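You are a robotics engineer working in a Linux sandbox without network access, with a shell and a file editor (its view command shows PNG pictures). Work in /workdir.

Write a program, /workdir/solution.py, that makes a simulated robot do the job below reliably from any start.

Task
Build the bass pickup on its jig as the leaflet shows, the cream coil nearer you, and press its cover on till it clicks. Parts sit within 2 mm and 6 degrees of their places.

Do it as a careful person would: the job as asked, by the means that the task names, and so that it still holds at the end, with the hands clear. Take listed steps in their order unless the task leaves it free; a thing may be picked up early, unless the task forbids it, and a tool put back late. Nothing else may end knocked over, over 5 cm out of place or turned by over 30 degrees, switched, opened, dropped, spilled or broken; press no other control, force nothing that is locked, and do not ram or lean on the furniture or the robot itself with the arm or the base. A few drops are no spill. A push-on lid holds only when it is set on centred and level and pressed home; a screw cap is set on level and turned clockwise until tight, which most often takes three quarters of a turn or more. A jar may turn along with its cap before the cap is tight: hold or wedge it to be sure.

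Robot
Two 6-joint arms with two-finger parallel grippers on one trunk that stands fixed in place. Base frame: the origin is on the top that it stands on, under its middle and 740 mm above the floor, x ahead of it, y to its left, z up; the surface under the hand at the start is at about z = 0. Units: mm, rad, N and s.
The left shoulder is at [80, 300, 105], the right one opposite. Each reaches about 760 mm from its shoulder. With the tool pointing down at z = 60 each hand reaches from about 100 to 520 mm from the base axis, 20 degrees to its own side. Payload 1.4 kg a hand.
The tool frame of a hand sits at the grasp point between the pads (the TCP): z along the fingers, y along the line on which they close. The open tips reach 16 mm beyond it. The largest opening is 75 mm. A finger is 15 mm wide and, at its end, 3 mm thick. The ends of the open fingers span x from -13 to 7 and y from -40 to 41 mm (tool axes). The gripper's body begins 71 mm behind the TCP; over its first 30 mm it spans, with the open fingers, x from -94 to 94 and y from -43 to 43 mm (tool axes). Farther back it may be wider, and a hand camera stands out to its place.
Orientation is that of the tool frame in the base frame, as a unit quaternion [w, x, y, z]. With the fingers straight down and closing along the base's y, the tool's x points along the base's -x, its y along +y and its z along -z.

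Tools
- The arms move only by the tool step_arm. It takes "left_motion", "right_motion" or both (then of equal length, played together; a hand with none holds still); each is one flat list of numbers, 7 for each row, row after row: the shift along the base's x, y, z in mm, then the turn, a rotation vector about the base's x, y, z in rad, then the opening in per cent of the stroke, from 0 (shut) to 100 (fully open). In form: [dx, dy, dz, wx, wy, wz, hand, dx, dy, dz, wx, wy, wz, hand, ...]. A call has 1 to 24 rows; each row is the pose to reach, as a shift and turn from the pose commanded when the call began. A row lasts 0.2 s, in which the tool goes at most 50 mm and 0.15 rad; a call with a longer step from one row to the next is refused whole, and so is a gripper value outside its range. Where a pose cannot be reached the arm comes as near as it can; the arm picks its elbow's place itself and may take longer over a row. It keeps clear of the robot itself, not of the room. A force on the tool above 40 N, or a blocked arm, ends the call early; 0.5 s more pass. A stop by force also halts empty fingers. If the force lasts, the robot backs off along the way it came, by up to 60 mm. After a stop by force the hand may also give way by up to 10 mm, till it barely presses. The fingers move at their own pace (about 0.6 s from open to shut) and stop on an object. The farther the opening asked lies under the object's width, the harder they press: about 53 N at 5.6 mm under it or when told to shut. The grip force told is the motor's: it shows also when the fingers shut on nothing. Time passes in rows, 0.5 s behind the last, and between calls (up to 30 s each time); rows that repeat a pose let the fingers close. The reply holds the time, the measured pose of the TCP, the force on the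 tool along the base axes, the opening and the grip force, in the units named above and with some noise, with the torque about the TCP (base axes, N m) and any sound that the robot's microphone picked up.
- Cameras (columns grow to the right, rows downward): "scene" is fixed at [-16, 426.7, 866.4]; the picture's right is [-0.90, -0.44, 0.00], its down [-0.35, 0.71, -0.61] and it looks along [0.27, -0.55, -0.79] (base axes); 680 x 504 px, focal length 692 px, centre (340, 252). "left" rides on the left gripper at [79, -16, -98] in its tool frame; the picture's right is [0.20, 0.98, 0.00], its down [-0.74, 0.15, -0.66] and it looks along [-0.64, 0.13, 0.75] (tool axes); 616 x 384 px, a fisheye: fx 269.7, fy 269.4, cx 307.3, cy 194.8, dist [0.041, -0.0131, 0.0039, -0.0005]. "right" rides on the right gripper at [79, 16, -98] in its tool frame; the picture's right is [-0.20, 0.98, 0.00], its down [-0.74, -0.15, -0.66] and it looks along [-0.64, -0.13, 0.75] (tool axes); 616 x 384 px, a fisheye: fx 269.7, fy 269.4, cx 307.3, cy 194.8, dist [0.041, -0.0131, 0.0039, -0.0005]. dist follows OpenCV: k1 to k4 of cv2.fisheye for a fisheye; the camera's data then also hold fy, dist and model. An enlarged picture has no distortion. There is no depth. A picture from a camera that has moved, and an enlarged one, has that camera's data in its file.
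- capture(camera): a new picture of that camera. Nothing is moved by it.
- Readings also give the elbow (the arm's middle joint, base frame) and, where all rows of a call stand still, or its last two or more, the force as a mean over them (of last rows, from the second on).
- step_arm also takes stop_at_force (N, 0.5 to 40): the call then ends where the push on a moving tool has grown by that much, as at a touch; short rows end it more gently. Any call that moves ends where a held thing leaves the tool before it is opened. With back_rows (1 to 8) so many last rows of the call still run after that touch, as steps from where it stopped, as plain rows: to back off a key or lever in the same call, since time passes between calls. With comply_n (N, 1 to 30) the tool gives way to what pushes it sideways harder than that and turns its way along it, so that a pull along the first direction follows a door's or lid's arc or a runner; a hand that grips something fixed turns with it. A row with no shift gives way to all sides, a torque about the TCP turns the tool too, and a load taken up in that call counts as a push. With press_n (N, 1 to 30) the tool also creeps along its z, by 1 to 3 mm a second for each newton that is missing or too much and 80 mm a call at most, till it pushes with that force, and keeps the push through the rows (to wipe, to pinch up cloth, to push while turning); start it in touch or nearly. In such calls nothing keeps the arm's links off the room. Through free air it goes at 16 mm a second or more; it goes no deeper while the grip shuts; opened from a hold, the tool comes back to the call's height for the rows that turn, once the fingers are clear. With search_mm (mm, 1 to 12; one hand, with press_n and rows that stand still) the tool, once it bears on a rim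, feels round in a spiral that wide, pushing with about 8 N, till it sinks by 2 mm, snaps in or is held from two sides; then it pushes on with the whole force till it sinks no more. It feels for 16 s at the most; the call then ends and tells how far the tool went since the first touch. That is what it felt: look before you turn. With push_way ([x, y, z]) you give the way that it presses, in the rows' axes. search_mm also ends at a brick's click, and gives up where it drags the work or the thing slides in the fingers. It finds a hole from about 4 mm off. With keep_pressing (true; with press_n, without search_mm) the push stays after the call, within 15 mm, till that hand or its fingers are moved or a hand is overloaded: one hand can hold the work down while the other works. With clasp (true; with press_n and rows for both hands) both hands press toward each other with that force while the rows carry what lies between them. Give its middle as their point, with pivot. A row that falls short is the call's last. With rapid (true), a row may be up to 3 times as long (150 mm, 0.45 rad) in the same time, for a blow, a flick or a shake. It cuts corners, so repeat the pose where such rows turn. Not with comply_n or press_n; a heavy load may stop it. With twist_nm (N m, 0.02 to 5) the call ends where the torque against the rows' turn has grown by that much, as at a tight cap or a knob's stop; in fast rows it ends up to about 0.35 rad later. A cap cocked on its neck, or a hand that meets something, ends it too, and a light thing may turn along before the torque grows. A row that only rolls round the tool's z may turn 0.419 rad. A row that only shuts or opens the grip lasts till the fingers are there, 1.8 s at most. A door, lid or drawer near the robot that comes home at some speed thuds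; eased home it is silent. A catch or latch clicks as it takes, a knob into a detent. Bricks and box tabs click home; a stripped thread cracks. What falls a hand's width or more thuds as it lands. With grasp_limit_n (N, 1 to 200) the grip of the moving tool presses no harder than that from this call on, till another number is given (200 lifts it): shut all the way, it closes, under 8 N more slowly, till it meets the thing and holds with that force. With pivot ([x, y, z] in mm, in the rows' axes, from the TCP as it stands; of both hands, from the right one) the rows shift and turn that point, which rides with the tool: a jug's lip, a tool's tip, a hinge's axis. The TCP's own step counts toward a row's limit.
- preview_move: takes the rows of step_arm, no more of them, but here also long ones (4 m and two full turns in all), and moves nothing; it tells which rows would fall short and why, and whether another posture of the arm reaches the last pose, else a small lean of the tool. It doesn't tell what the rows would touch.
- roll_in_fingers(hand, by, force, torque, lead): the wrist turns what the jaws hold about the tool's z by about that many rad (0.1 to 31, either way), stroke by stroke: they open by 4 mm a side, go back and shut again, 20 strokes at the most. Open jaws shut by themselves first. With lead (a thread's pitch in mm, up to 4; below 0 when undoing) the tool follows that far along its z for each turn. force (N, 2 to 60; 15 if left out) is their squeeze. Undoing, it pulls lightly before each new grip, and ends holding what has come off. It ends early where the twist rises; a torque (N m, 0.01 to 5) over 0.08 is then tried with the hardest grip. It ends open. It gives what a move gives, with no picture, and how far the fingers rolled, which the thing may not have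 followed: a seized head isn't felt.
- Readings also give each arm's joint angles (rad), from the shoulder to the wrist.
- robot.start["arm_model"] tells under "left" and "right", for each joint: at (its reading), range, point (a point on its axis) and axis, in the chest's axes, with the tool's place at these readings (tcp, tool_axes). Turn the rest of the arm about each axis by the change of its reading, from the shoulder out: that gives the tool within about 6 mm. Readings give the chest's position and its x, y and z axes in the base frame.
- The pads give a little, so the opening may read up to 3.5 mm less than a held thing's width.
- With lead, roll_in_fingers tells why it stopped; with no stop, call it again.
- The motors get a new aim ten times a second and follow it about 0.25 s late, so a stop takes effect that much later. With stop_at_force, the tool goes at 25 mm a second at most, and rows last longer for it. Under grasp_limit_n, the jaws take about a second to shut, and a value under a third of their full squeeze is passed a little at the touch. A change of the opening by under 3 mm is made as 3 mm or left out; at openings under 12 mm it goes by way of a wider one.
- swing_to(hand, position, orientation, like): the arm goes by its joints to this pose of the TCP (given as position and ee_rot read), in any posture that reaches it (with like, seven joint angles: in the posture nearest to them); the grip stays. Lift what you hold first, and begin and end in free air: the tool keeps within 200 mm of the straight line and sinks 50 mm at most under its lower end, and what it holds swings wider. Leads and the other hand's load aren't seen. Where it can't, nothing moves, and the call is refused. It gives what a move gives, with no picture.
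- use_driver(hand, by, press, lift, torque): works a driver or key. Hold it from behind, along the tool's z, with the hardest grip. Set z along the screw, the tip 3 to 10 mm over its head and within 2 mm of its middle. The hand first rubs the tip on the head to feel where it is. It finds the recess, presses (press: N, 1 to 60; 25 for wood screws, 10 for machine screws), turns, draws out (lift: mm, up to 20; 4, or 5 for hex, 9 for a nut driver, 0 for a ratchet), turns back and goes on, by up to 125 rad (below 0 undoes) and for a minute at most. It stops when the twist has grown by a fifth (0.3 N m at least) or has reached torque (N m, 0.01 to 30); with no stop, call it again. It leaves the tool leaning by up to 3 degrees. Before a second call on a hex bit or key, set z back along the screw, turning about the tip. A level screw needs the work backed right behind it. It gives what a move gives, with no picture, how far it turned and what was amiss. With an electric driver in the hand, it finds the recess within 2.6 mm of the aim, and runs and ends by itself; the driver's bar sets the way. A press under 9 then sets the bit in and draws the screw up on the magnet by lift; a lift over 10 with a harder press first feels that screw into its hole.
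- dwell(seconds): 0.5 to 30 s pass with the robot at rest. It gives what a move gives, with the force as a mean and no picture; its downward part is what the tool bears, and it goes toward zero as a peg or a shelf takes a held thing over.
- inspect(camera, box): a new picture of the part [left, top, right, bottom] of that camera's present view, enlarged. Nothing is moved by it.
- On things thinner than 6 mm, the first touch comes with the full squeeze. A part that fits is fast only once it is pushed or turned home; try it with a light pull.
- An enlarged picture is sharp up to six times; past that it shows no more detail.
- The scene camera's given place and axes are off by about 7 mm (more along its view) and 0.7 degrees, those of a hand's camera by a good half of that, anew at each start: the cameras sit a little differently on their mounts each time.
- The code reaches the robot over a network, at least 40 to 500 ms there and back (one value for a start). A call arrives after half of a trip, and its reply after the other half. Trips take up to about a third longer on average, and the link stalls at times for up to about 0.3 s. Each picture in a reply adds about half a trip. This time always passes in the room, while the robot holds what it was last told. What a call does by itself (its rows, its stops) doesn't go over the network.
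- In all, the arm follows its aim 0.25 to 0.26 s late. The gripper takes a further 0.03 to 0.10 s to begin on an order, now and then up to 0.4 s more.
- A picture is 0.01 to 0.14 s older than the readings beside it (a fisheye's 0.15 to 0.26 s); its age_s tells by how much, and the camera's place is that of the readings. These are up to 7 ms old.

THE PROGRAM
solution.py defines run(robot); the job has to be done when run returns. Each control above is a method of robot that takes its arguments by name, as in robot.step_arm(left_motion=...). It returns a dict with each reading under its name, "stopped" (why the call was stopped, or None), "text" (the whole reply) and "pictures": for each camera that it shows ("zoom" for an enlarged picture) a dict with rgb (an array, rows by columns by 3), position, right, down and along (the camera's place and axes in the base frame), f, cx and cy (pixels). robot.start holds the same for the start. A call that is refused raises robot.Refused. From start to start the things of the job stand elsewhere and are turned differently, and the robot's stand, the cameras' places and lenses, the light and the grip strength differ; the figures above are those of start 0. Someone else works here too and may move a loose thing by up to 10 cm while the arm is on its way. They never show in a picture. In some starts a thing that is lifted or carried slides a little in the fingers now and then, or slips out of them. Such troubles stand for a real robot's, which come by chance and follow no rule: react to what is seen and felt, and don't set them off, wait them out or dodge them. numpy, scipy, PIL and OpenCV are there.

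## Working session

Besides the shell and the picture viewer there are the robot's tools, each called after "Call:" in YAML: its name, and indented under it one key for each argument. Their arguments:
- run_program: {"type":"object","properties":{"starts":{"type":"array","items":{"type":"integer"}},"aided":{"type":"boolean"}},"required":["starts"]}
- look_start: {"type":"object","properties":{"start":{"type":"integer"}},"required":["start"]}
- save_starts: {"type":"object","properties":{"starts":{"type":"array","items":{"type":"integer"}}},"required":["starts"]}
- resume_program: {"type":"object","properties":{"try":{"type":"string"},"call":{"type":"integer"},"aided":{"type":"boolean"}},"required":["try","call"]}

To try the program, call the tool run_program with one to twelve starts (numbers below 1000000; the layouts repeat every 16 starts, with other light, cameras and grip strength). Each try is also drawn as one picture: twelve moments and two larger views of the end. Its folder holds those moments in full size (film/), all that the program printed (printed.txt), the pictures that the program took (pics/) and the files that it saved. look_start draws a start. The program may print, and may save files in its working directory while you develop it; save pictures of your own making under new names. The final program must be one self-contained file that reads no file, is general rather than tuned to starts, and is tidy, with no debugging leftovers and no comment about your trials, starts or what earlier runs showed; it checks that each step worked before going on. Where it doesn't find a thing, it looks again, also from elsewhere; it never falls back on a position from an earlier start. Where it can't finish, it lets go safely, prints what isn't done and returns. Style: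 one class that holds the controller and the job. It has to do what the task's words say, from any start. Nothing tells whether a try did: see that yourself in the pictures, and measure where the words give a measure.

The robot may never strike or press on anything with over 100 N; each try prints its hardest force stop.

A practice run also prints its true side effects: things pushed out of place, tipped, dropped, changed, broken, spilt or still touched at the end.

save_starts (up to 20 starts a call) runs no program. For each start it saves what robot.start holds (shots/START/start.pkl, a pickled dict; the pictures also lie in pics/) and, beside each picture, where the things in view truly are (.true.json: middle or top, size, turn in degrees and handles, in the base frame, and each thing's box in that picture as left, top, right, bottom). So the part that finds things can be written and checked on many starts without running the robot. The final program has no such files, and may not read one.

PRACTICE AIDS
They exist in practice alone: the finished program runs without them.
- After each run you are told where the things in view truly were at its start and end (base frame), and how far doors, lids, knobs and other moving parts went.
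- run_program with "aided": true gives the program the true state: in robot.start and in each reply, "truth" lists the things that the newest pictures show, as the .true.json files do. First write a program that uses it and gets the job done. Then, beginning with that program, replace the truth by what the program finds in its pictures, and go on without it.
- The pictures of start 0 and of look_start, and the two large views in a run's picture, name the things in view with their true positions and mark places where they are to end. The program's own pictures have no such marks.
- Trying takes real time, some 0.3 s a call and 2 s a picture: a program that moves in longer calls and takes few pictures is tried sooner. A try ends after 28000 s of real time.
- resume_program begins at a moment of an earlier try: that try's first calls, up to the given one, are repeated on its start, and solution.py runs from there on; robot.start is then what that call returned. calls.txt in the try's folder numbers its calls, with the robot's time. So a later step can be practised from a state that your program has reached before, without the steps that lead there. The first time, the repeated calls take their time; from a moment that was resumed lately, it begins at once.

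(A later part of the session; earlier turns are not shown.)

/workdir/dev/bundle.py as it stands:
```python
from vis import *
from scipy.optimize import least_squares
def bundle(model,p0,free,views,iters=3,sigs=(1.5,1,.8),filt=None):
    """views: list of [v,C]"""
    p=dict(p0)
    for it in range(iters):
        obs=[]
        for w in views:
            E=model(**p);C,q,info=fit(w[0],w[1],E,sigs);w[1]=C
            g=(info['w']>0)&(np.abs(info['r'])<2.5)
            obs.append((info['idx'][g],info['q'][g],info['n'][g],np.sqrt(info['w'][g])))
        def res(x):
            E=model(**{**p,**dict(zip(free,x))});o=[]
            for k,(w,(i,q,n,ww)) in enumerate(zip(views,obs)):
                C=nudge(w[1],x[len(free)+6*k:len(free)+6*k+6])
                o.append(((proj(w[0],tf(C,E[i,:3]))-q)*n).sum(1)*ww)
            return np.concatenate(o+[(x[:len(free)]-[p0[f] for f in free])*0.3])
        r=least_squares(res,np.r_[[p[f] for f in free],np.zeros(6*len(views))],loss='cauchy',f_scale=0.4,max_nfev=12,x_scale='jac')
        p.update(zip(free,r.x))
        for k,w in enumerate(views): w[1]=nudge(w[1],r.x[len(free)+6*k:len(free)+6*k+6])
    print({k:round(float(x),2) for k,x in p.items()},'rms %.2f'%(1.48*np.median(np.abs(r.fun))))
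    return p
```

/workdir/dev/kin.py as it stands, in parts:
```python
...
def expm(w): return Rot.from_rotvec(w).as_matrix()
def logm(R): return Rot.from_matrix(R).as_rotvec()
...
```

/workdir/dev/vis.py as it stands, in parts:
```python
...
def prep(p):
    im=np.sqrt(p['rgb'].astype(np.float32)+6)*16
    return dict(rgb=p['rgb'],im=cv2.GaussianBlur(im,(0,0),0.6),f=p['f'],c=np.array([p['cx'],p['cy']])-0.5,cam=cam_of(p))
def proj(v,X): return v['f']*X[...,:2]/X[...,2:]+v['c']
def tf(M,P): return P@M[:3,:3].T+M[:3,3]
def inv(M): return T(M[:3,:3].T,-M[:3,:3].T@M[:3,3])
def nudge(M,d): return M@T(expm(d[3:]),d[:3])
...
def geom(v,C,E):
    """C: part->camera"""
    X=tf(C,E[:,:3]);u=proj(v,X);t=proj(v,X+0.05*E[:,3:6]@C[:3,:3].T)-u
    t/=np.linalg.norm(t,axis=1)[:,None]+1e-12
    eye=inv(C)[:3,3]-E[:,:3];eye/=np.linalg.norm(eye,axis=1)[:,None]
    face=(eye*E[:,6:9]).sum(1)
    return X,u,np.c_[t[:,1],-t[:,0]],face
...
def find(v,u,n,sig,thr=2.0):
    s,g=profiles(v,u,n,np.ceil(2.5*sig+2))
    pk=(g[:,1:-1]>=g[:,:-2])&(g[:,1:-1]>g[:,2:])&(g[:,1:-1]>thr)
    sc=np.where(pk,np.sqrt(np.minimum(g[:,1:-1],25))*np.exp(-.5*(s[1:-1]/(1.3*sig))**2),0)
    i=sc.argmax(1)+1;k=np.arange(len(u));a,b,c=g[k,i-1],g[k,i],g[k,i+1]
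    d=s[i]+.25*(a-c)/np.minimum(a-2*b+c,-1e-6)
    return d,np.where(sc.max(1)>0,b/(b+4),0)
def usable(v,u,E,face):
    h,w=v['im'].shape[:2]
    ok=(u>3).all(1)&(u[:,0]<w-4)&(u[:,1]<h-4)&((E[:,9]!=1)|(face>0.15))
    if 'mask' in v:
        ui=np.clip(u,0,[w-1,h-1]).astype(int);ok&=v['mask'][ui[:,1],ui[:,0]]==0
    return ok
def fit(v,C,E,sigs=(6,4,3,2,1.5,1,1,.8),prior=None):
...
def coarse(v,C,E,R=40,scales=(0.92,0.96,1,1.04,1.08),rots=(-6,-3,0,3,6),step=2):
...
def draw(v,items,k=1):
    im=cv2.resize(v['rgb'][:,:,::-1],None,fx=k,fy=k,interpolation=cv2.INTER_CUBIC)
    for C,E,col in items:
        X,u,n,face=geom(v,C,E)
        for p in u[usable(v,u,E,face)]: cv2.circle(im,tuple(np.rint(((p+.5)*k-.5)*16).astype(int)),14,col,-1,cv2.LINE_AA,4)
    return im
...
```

View /workdir/v/a.png

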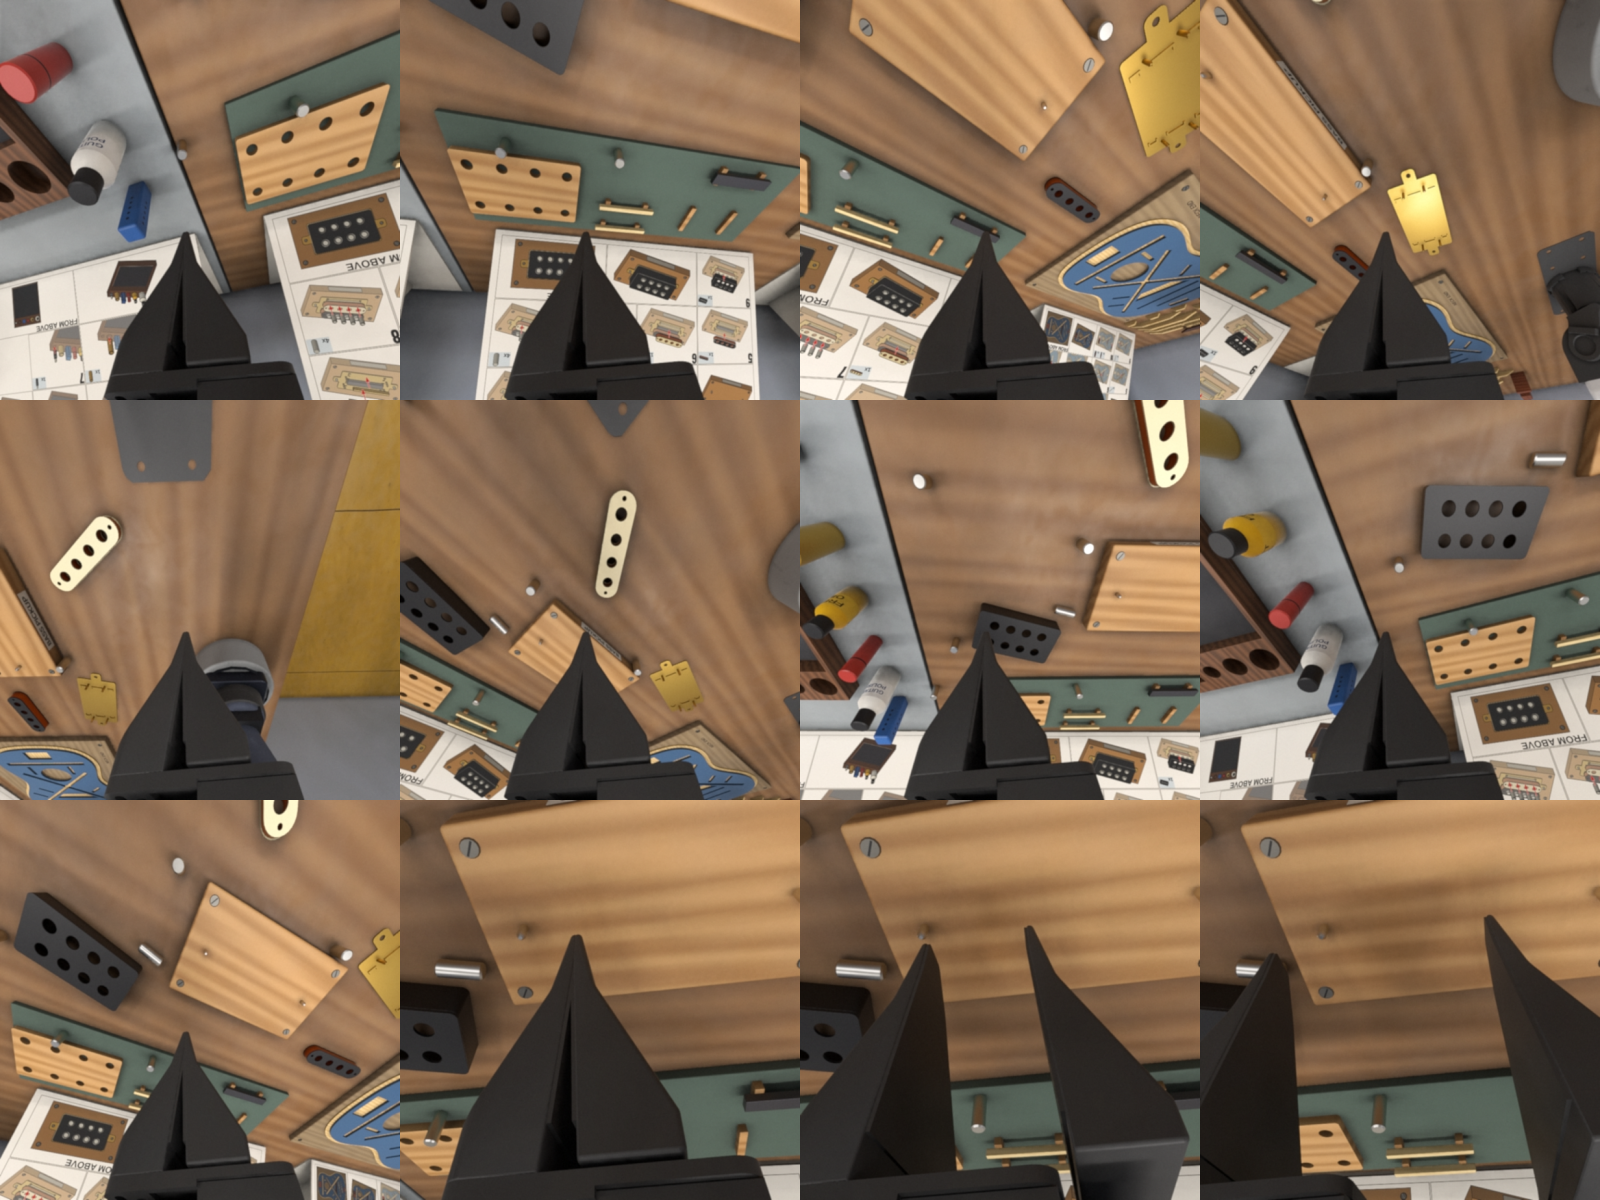

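View /workdir/v/b.png

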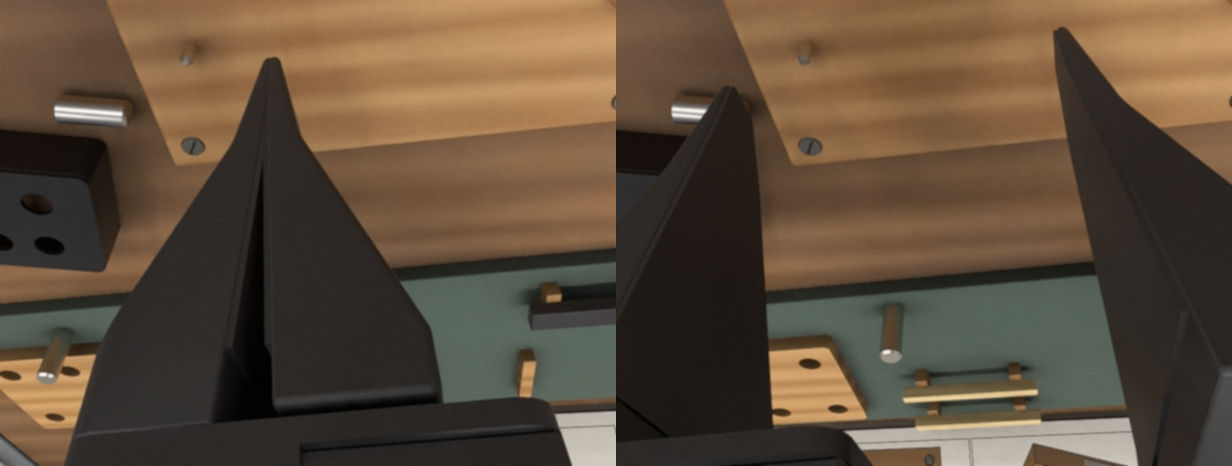

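```bash
cd /workdir; cat > dev/f1.py <<'EOF'
import sys,pickle; sys.path.insert(0,'/workdir/dev')
from bundle import *
np.set_printoptions(precision=2,suppress=True,linewidth=200)
st,log=pickle.load(open('runs/009_start35/log.pkl','rb'))
L=[l for l in log if l.get('kind')=='finger']
print([l['reading']['right_opening'] for l in L])
v=prep(L[0]['pic']);rd=L[0]['reading'];mt=inv(T(q2R(rd['right_ee_rot']),rd['right_position']))@v['cam']
def ray(u): return mt[:3,:3]@np.r_[(np.array(u)+[0,150]-v['c'])/v['f'],1]
def tri(obs):
    A=[];b=[]
    for u,dy in obs:
        d=ray(u);d/=np.linalg.norm(d);Pm=np.eye(3)-np.outer(d,d);A.append(Pm);b.append(-Pm@[0,dy,0])
    return np.linalg.lstsq(np.vstack(A),np.concatenate(b),rcond=None)[0]
tip=tri([((272.5,58),0),((114,87),-38.5),((446,28),38.5)]);print('tip',tip,tip+mt[:3,3])
print('knee',tri([((301,137),0),((508,100),37.5)])-tip)
def onpad(u,y): d=ray(u);return d*(tip[1]+y)/d[1]-tip
for u in ((120,89),(135,112),(143,170),(148,300),(155,420)): print('rear L',onpad(u,-37.5))
for u in ((439,33),(441,65),(452,135),(490,300),(524,455)): print('rear R',onpad(u,37.5))
print('base',tri([((430,325),0),((112,322),-2*27)])-tip)
ims=[]
for s in (34,35,38):
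  st,log=pickle.load(open(f'runs/009_start{s}/log.pkl','rb'));L=[l for l in log if l.get('kind')=='finger']
  a=L[4]['pic']['rgb'][:,:,::-1];a=np.clip(np.sqrt(a/255.)*330-40,0,255).astype(np.uint8);ims.append(np.hstack([a[170:400,50:220],a[130:360,410:580]]))
cv2.imwrite('v/a.png',cv2.resize(np.hstack(ims),None,fx=1.6,fy=1.6,interpolation=cv2.INTER_CUBIC))
EOF
python3 dev/f1.py
```

```text
[0.0, 15.0, 33.9, 51.9, 75.0]
tip [-67.38 -21.37 104.77] [10.86 -4.05  8.06]
knee [  0.51   6.64 -27.94]
rear L [ -1.16 -37.5    0.26]
rear L [ -9.32 -37.5    1.43]
rear L [-19.89 -37.5   -8.45]
rear L [-37.13 -37.5  -33.98]
rear L [-52.48 -37.5  -54.56]
rear R [-3.14 37.5   3.38]
rear R [-11.81  37.5    3.1 ]
rear R [-24.43  37.5   -7.7 ]
rear R [-36.86  37.5  -43.67]
rear R [-47.64  37.5  -68.35]
base [-13.46  24.51 -57.09]
```

View /workdir/v/a.png

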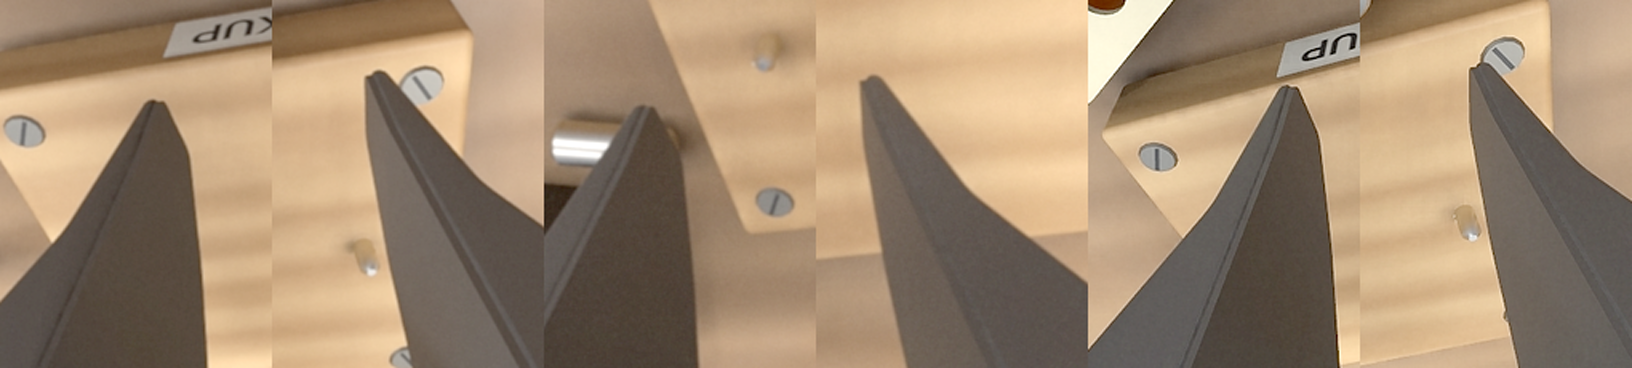

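```bash
cd /workdir; cat > dev/f2.py <<'EOF'
import sys,pickle; sys.path.insert(0,'/workdir/dev')
from bundle import *
np.set_printoptions(precision=2,suppress=True,linewidth=200)
def seg(a,b,n,lo=0.08,hi=0.92):
    a=np.array(a,float);b=np.array(b,float);t=(b-a)/np.linalg.norm(b-a)
    return np.c_[a+np.outer(np.linspace(lo,hi,n),b-a),np.tile(t,(n,1)),np.zeros((n,4))]
p0=dict(xf=4.5,v0=2.0,xk=5,vk=6.6,zk=-28,xb=0,vb=26,zb=-65,x2=-17,z2=-10,x3=-38,z3=-45,zr=0)
def fingers(w,xf,v0,xk,vk,zk,xb,vb,zb,x2,z2,x3,z3,zr):
    o=[]
    for s in (-1,1):
        f=[seg((xf,v0,0),(xk,vk,zk),16),seg((xk,vk,zk),(xb,vb,zb),14,.08,.7),seg((xf,0,0),(xf,v0,0),3,.25,.7)]
        if w>(10 if s<0 else 70): f+=[seg((xf,0,0),(-xf,0,zr),6,.15,.85),seg((-xf,0,zr),(x2,0,z2),8),seg((x2,0,z2),(x3,0,z3),12)]
        f=np.vstack(f);f[:,1]+=w/2;f[:,[1,4]]*=s;o.append(f)
    return np.vstack(o)
if __name__=='__main__':
  S=[]
  for s in range(32,40):
    st,log=pickle.load(open(f'runs/009_start{s}/log.pkl','rb'));L=[l for l in log if l.get('kind')=='finger']
    vs=[prep(l['pic']) for l in L];ws=[l['reading']['right_opening'] for l in L];ws[0]=0;ws[4]=75
    rd=L[0]['reading'];R0=expm(np.radians([-29.5,-36.3,96.85]));C0=inv(T(R0,[78.8,16.5,-113]))
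    best=(0,)
    v=vs[4];E=fingers(75,**p0);C,sc=coarse(v,C0,E,R=50,scales=(.9,.93,.96,1,1.04,1.08),rots=(0,));C=T(C0[:3,:3],C[:3,3]);C,q,_=fit(v,C,E,(8,6,4,3))
    S.append([vs,ws,C,C0])
  p=dict(p0);K=list(p0)
  for it,sig in enumerate((6,4,3,2,1.5,1,1)):
    obs=[]
    for k,(vs,ws,C,C0) in enumerate(S):
        for j,(v,w) in enumerate(zip(vs,ws)):
            E=fingers(w,**p);X,u,n,face=geom(v,C,E);ok=usable(v,u,E,face);d,wt=find(v,u,n,sig,4);ok&=wt>0
            obs.append((k,j,np.nonzero(ok)[0],(u+d[:,None]*n)[ok],n[ok]))
    def res(x):
        pp=dict(zip(K,x));o=[];y=x[len(K):].reshape(-1,9)
        Cs=[nudge(S[k][2],y[k,:6]) for k in range(len(S))]
        for k,j,i,q,n in obs:
            w=S[k][1][j];E=fingers(w,**pp)
            if 0<j<4: E[:,1]+=np.sign(E[:,1])*y[k,5+j]/2
            o.append(((proj(S[k][0][j],tf(Cs[k],E[i,:3]))-q)*n).sum(1))
        pr=[logm(S[k][3][:3,:3].T@Cs[k][:3,:3])/0.007*.5 for k in range(len(S))]
        return np.concatenate(o+pr+[(x[:len(K)]-[p0[f] for f in K])*.03,y[:,6:].ravel()*.2])
    r=least_squares(res,np.r_[[p[f] for f in K],np.zeros(9*len(S))],loss='soft_l1',f_scale=sig/4,max_nfev=8,x_scale='jac')
    p=dict(zip(K,r.x));y=r.x[len(K):].reshape(-1,9)
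    for k in range(len(S)): S[k][2]=nudge(S[k][2],y[k,:6])
  print({k:round(float(x),2) for k,x in p.items()},1.48*np.median(np.abs(r.fun)))
  for k,(vs,ws,C,C0) in enumerate(S): print(inv(C)[:3,3],np.degrees(logm(C0[:3,:3].T@C[:3,:3])),y[k,6:])
  pickle.dump((p,[s[2] for s in S]),open('dev/f2.pkl','wb'))
  vs,ws,C,_=S[2]
  cv2.imwrite('v/a.png',np.hstack([draw(vs[0],[(C,fingers(0,**p),(0,255,0))],2)[300:1000,300:800],draw(vs[4],[(C,fingers(75,**p),(0,255,0))],2)[300:1000]]))
EOF
time python3 dev/f2.py
```

```text
{'xf': 5.27, 'v0': 2.1, 'xk': 6.22, 'vk': 6.47, 'zk': -27.99, 'xb': 7.06, 'vb': 25.49, 'zb': -74.84, 'x2': -17.92, 'z2': -11.21, 'x3': -33.36, 'z3': -33.8, 'zr': 2.58} 0.770937169258381
[  79.74   19.13 -117.84] [-0.06 -0.42  0.1 ] [0.6  0.41 0.05]
[  70.03   13.88 -104.6 ] [0.66 0.04 0.37] [0.35 0.48 0.14]
[  73.86   14.38 -107.49] [ 0.18 -0.25  0.12] [1.37 0.36 0.07]
[  72.6    20.02 -104.92] [0.61 0.09 0.55] [1.49 0.99 0.19]
[  76.69   15.62 -113.39] [0.68 0.19 0.55] [0.3  0.42 0.02]
[  84.11   20.06 -117.  ] [ 0.52 -0.33  0.27] [1.44 0.75 0.12]
[  79.04   10.82 -114.97] [-0.13  0.28  0.14] [0.36 0.16 0.21]
[  78.67   16.95 -115.31] [ 0.2   0.29 -0.09] [0.81 0.73 0.09]
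real	0m25.925s
user	0m29.279s
sys	0m0.319s
```

View /workdir/v/a.png

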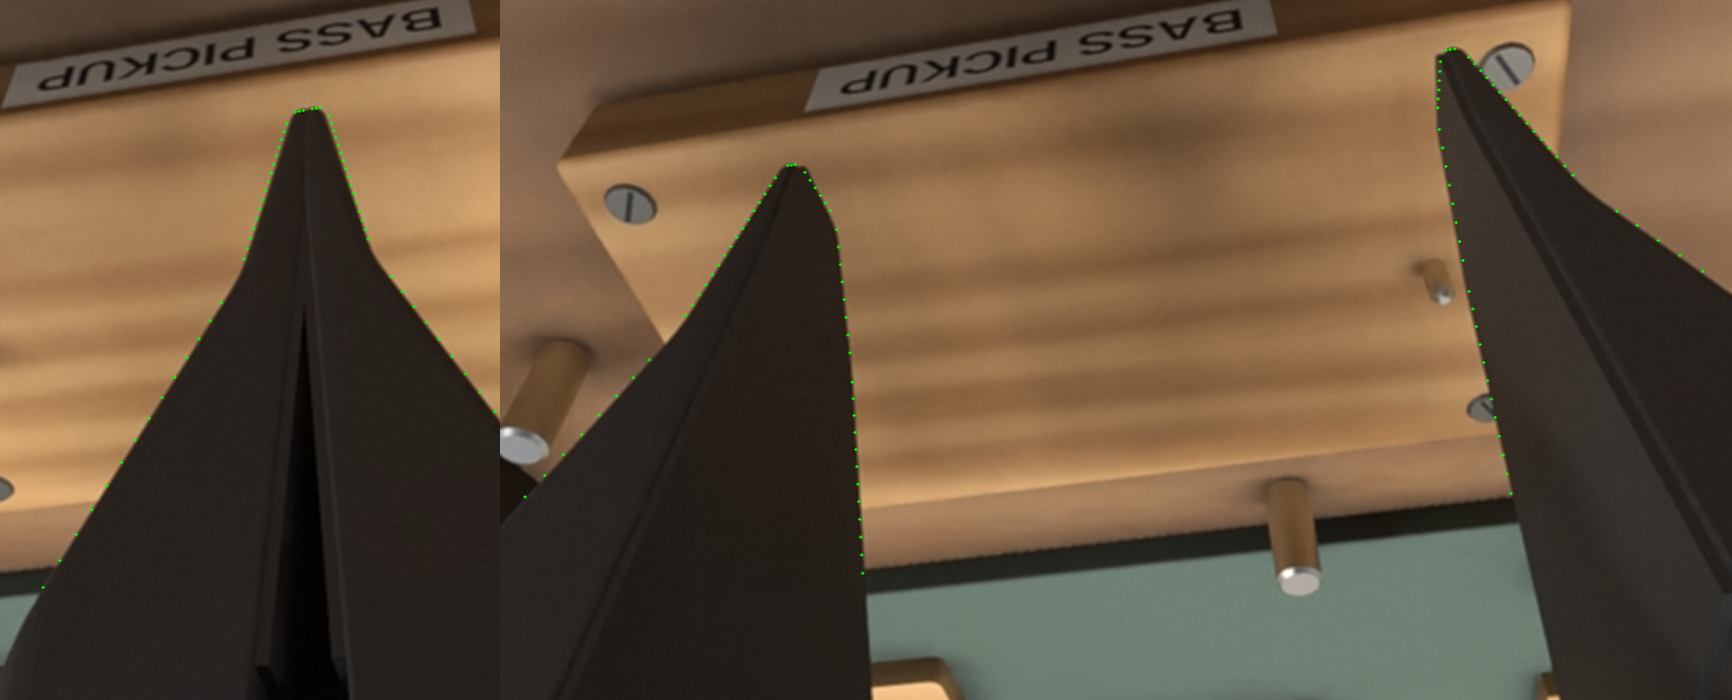

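```bash
cd /workdir; ls -la . dev runs v | head -150
```

```text
.:
total 40
drwxr-xr-x  8 agent agent 4096 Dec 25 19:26 .
drwxr-xr-x 22 root  root  4096 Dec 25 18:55 ..
drwxr-xr-x  3 agent agent 4096 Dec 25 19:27 dev
drwxr-xr-x  2 agent agent 4096 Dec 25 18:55 pics
drwxr-xr-x 18 agent agent 4096 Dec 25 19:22 runs
drwxr-xr-x 34 agent agent 4096 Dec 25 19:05 shots
-rw-r--r--  1 agent agent 1110 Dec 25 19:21 solution.py
drwxr-xr-x  3 agent agent 4096 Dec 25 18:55 start0
drwxr-xr-x  2 agent agent 4096 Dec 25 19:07 v

dev:
total 175228
drwxr-xr-x 3 agent agent     4096 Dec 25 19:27 .
drwxr-xr-x 8 agent agent     4096 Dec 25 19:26 ..
drwxr-xr-x 2 agent agent     4096 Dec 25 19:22 __pycache__
-rw-r--r-- 1 agent agent     1156 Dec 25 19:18 bundle.py
-rw-r--r-- 1 agent agent 33588538 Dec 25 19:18 cal1.pkl
-rw-r--r-- 1 agent agent     1160 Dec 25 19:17 cal1.py
-rw-r--r-- 1 agent agent 33614462 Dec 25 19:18 cal17.pkl
-rw-r--r-- 1 agent agent      785 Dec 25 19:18 cal2.py
-rw-r--r-- 1 agent agent     1904 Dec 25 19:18 cal3.py
-rw-r--r-- 1 agent agent 32454000 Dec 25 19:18 cal4.pkl
-rw-r--r-- 1 agent agent     1515 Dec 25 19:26 f1.py
-rw-r--r-- 1 agent agent     1731 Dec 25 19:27 f2.pkl
-rw-r--r-- 1 agent agent     2892 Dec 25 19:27 f2.py
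-rw-r--r-- 1 agent agent      545 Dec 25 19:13 fr.py
-rw-r--r-- 1 agent agent     3896 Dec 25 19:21 kin.py
-rw-r--r-- 1 agent agent      679 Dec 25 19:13 m1.py
-rw-r--r-- 1 agent agent 79693527 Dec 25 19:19 m2.pkl
-rw-r--r-- 1 agent agent     1219 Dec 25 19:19 m2.py
-rw-r--r-- 1 agent agent     1155 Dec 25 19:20 m3.py
-rw-r--r-- 1 agent agent     1292 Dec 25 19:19 parts.py
-rw-r--r-- 1 agent agent     4961 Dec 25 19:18 vis.py

runs:
total 72
drwxr-xr-x 18 agent agent 4096 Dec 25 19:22 .
drwxr-xr-x  8 agent agent 4096 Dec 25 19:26 ..
drwxr-xr-x  3 agent agent 4096 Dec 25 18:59 002_start1
drwxr-xr-x  4 agent agent 4096 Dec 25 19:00 003_start4
drwxr-xr-x  4 agent agent 4096 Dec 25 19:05 005_start8
drwxr-xr-x  4 agent agent 4096 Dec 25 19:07 006_start8
drwxr-xr-x  4 agent agent 4096 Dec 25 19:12 007_start1
drwxr-xr-x  4 agent agent 4096 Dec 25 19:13 007_start17
drwxr-xr-x  4 agent agent 4096 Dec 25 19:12 007_start4
drwxr-xr-x  4 agent agent 4096 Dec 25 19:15 008_start3
drwxr-xr-x  4 agent agent 4096 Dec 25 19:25 009_start32
drwxr-xr-x  4 agent agent 4096 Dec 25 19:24 009_start33
drwxr-xr-x  4 agent agent 4096 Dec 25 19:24 009_start34
drwxr-xr-x  4 agent agent 4096 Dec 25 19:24 009_start35
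drwxr-xr-x  4 agent agent 4096 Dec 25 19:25 009_start36
drwxr-xr-x  4 agent agent 4096 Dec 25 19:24 009_start37
drwxr-xr-x  4 agent agent 4096 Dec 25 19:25 009_start38
drwxr-xr-x  4 agent agent 4096 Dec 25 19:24 009_start39

v:
total 18332
drwxr-xr-x 2 agent agent    4096 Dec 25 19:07 .
drwxr-xr-x 8 agent agent    4096 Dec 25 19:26 ..
-rw-r--r-- 1 agent agent  958901 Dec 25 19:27 a.png
-rw-r--r-- 1 agent agent 3782315 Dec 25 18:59 all0.png
-rw-r--r-- 1 agent agent 3478404 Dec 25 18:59 all1.png
-rw-r--r-- 1 agent agent 3676247 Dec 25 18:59 all2.png
-rw-r--r-- 1 agent agent 3663976 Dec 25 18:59 all3.png
-rw-r--r-- 1 agent agent  582641 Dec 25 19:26 b.png
-rw-r--r-- 1 agent agent 2603814 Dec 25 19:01 leaf.png
```

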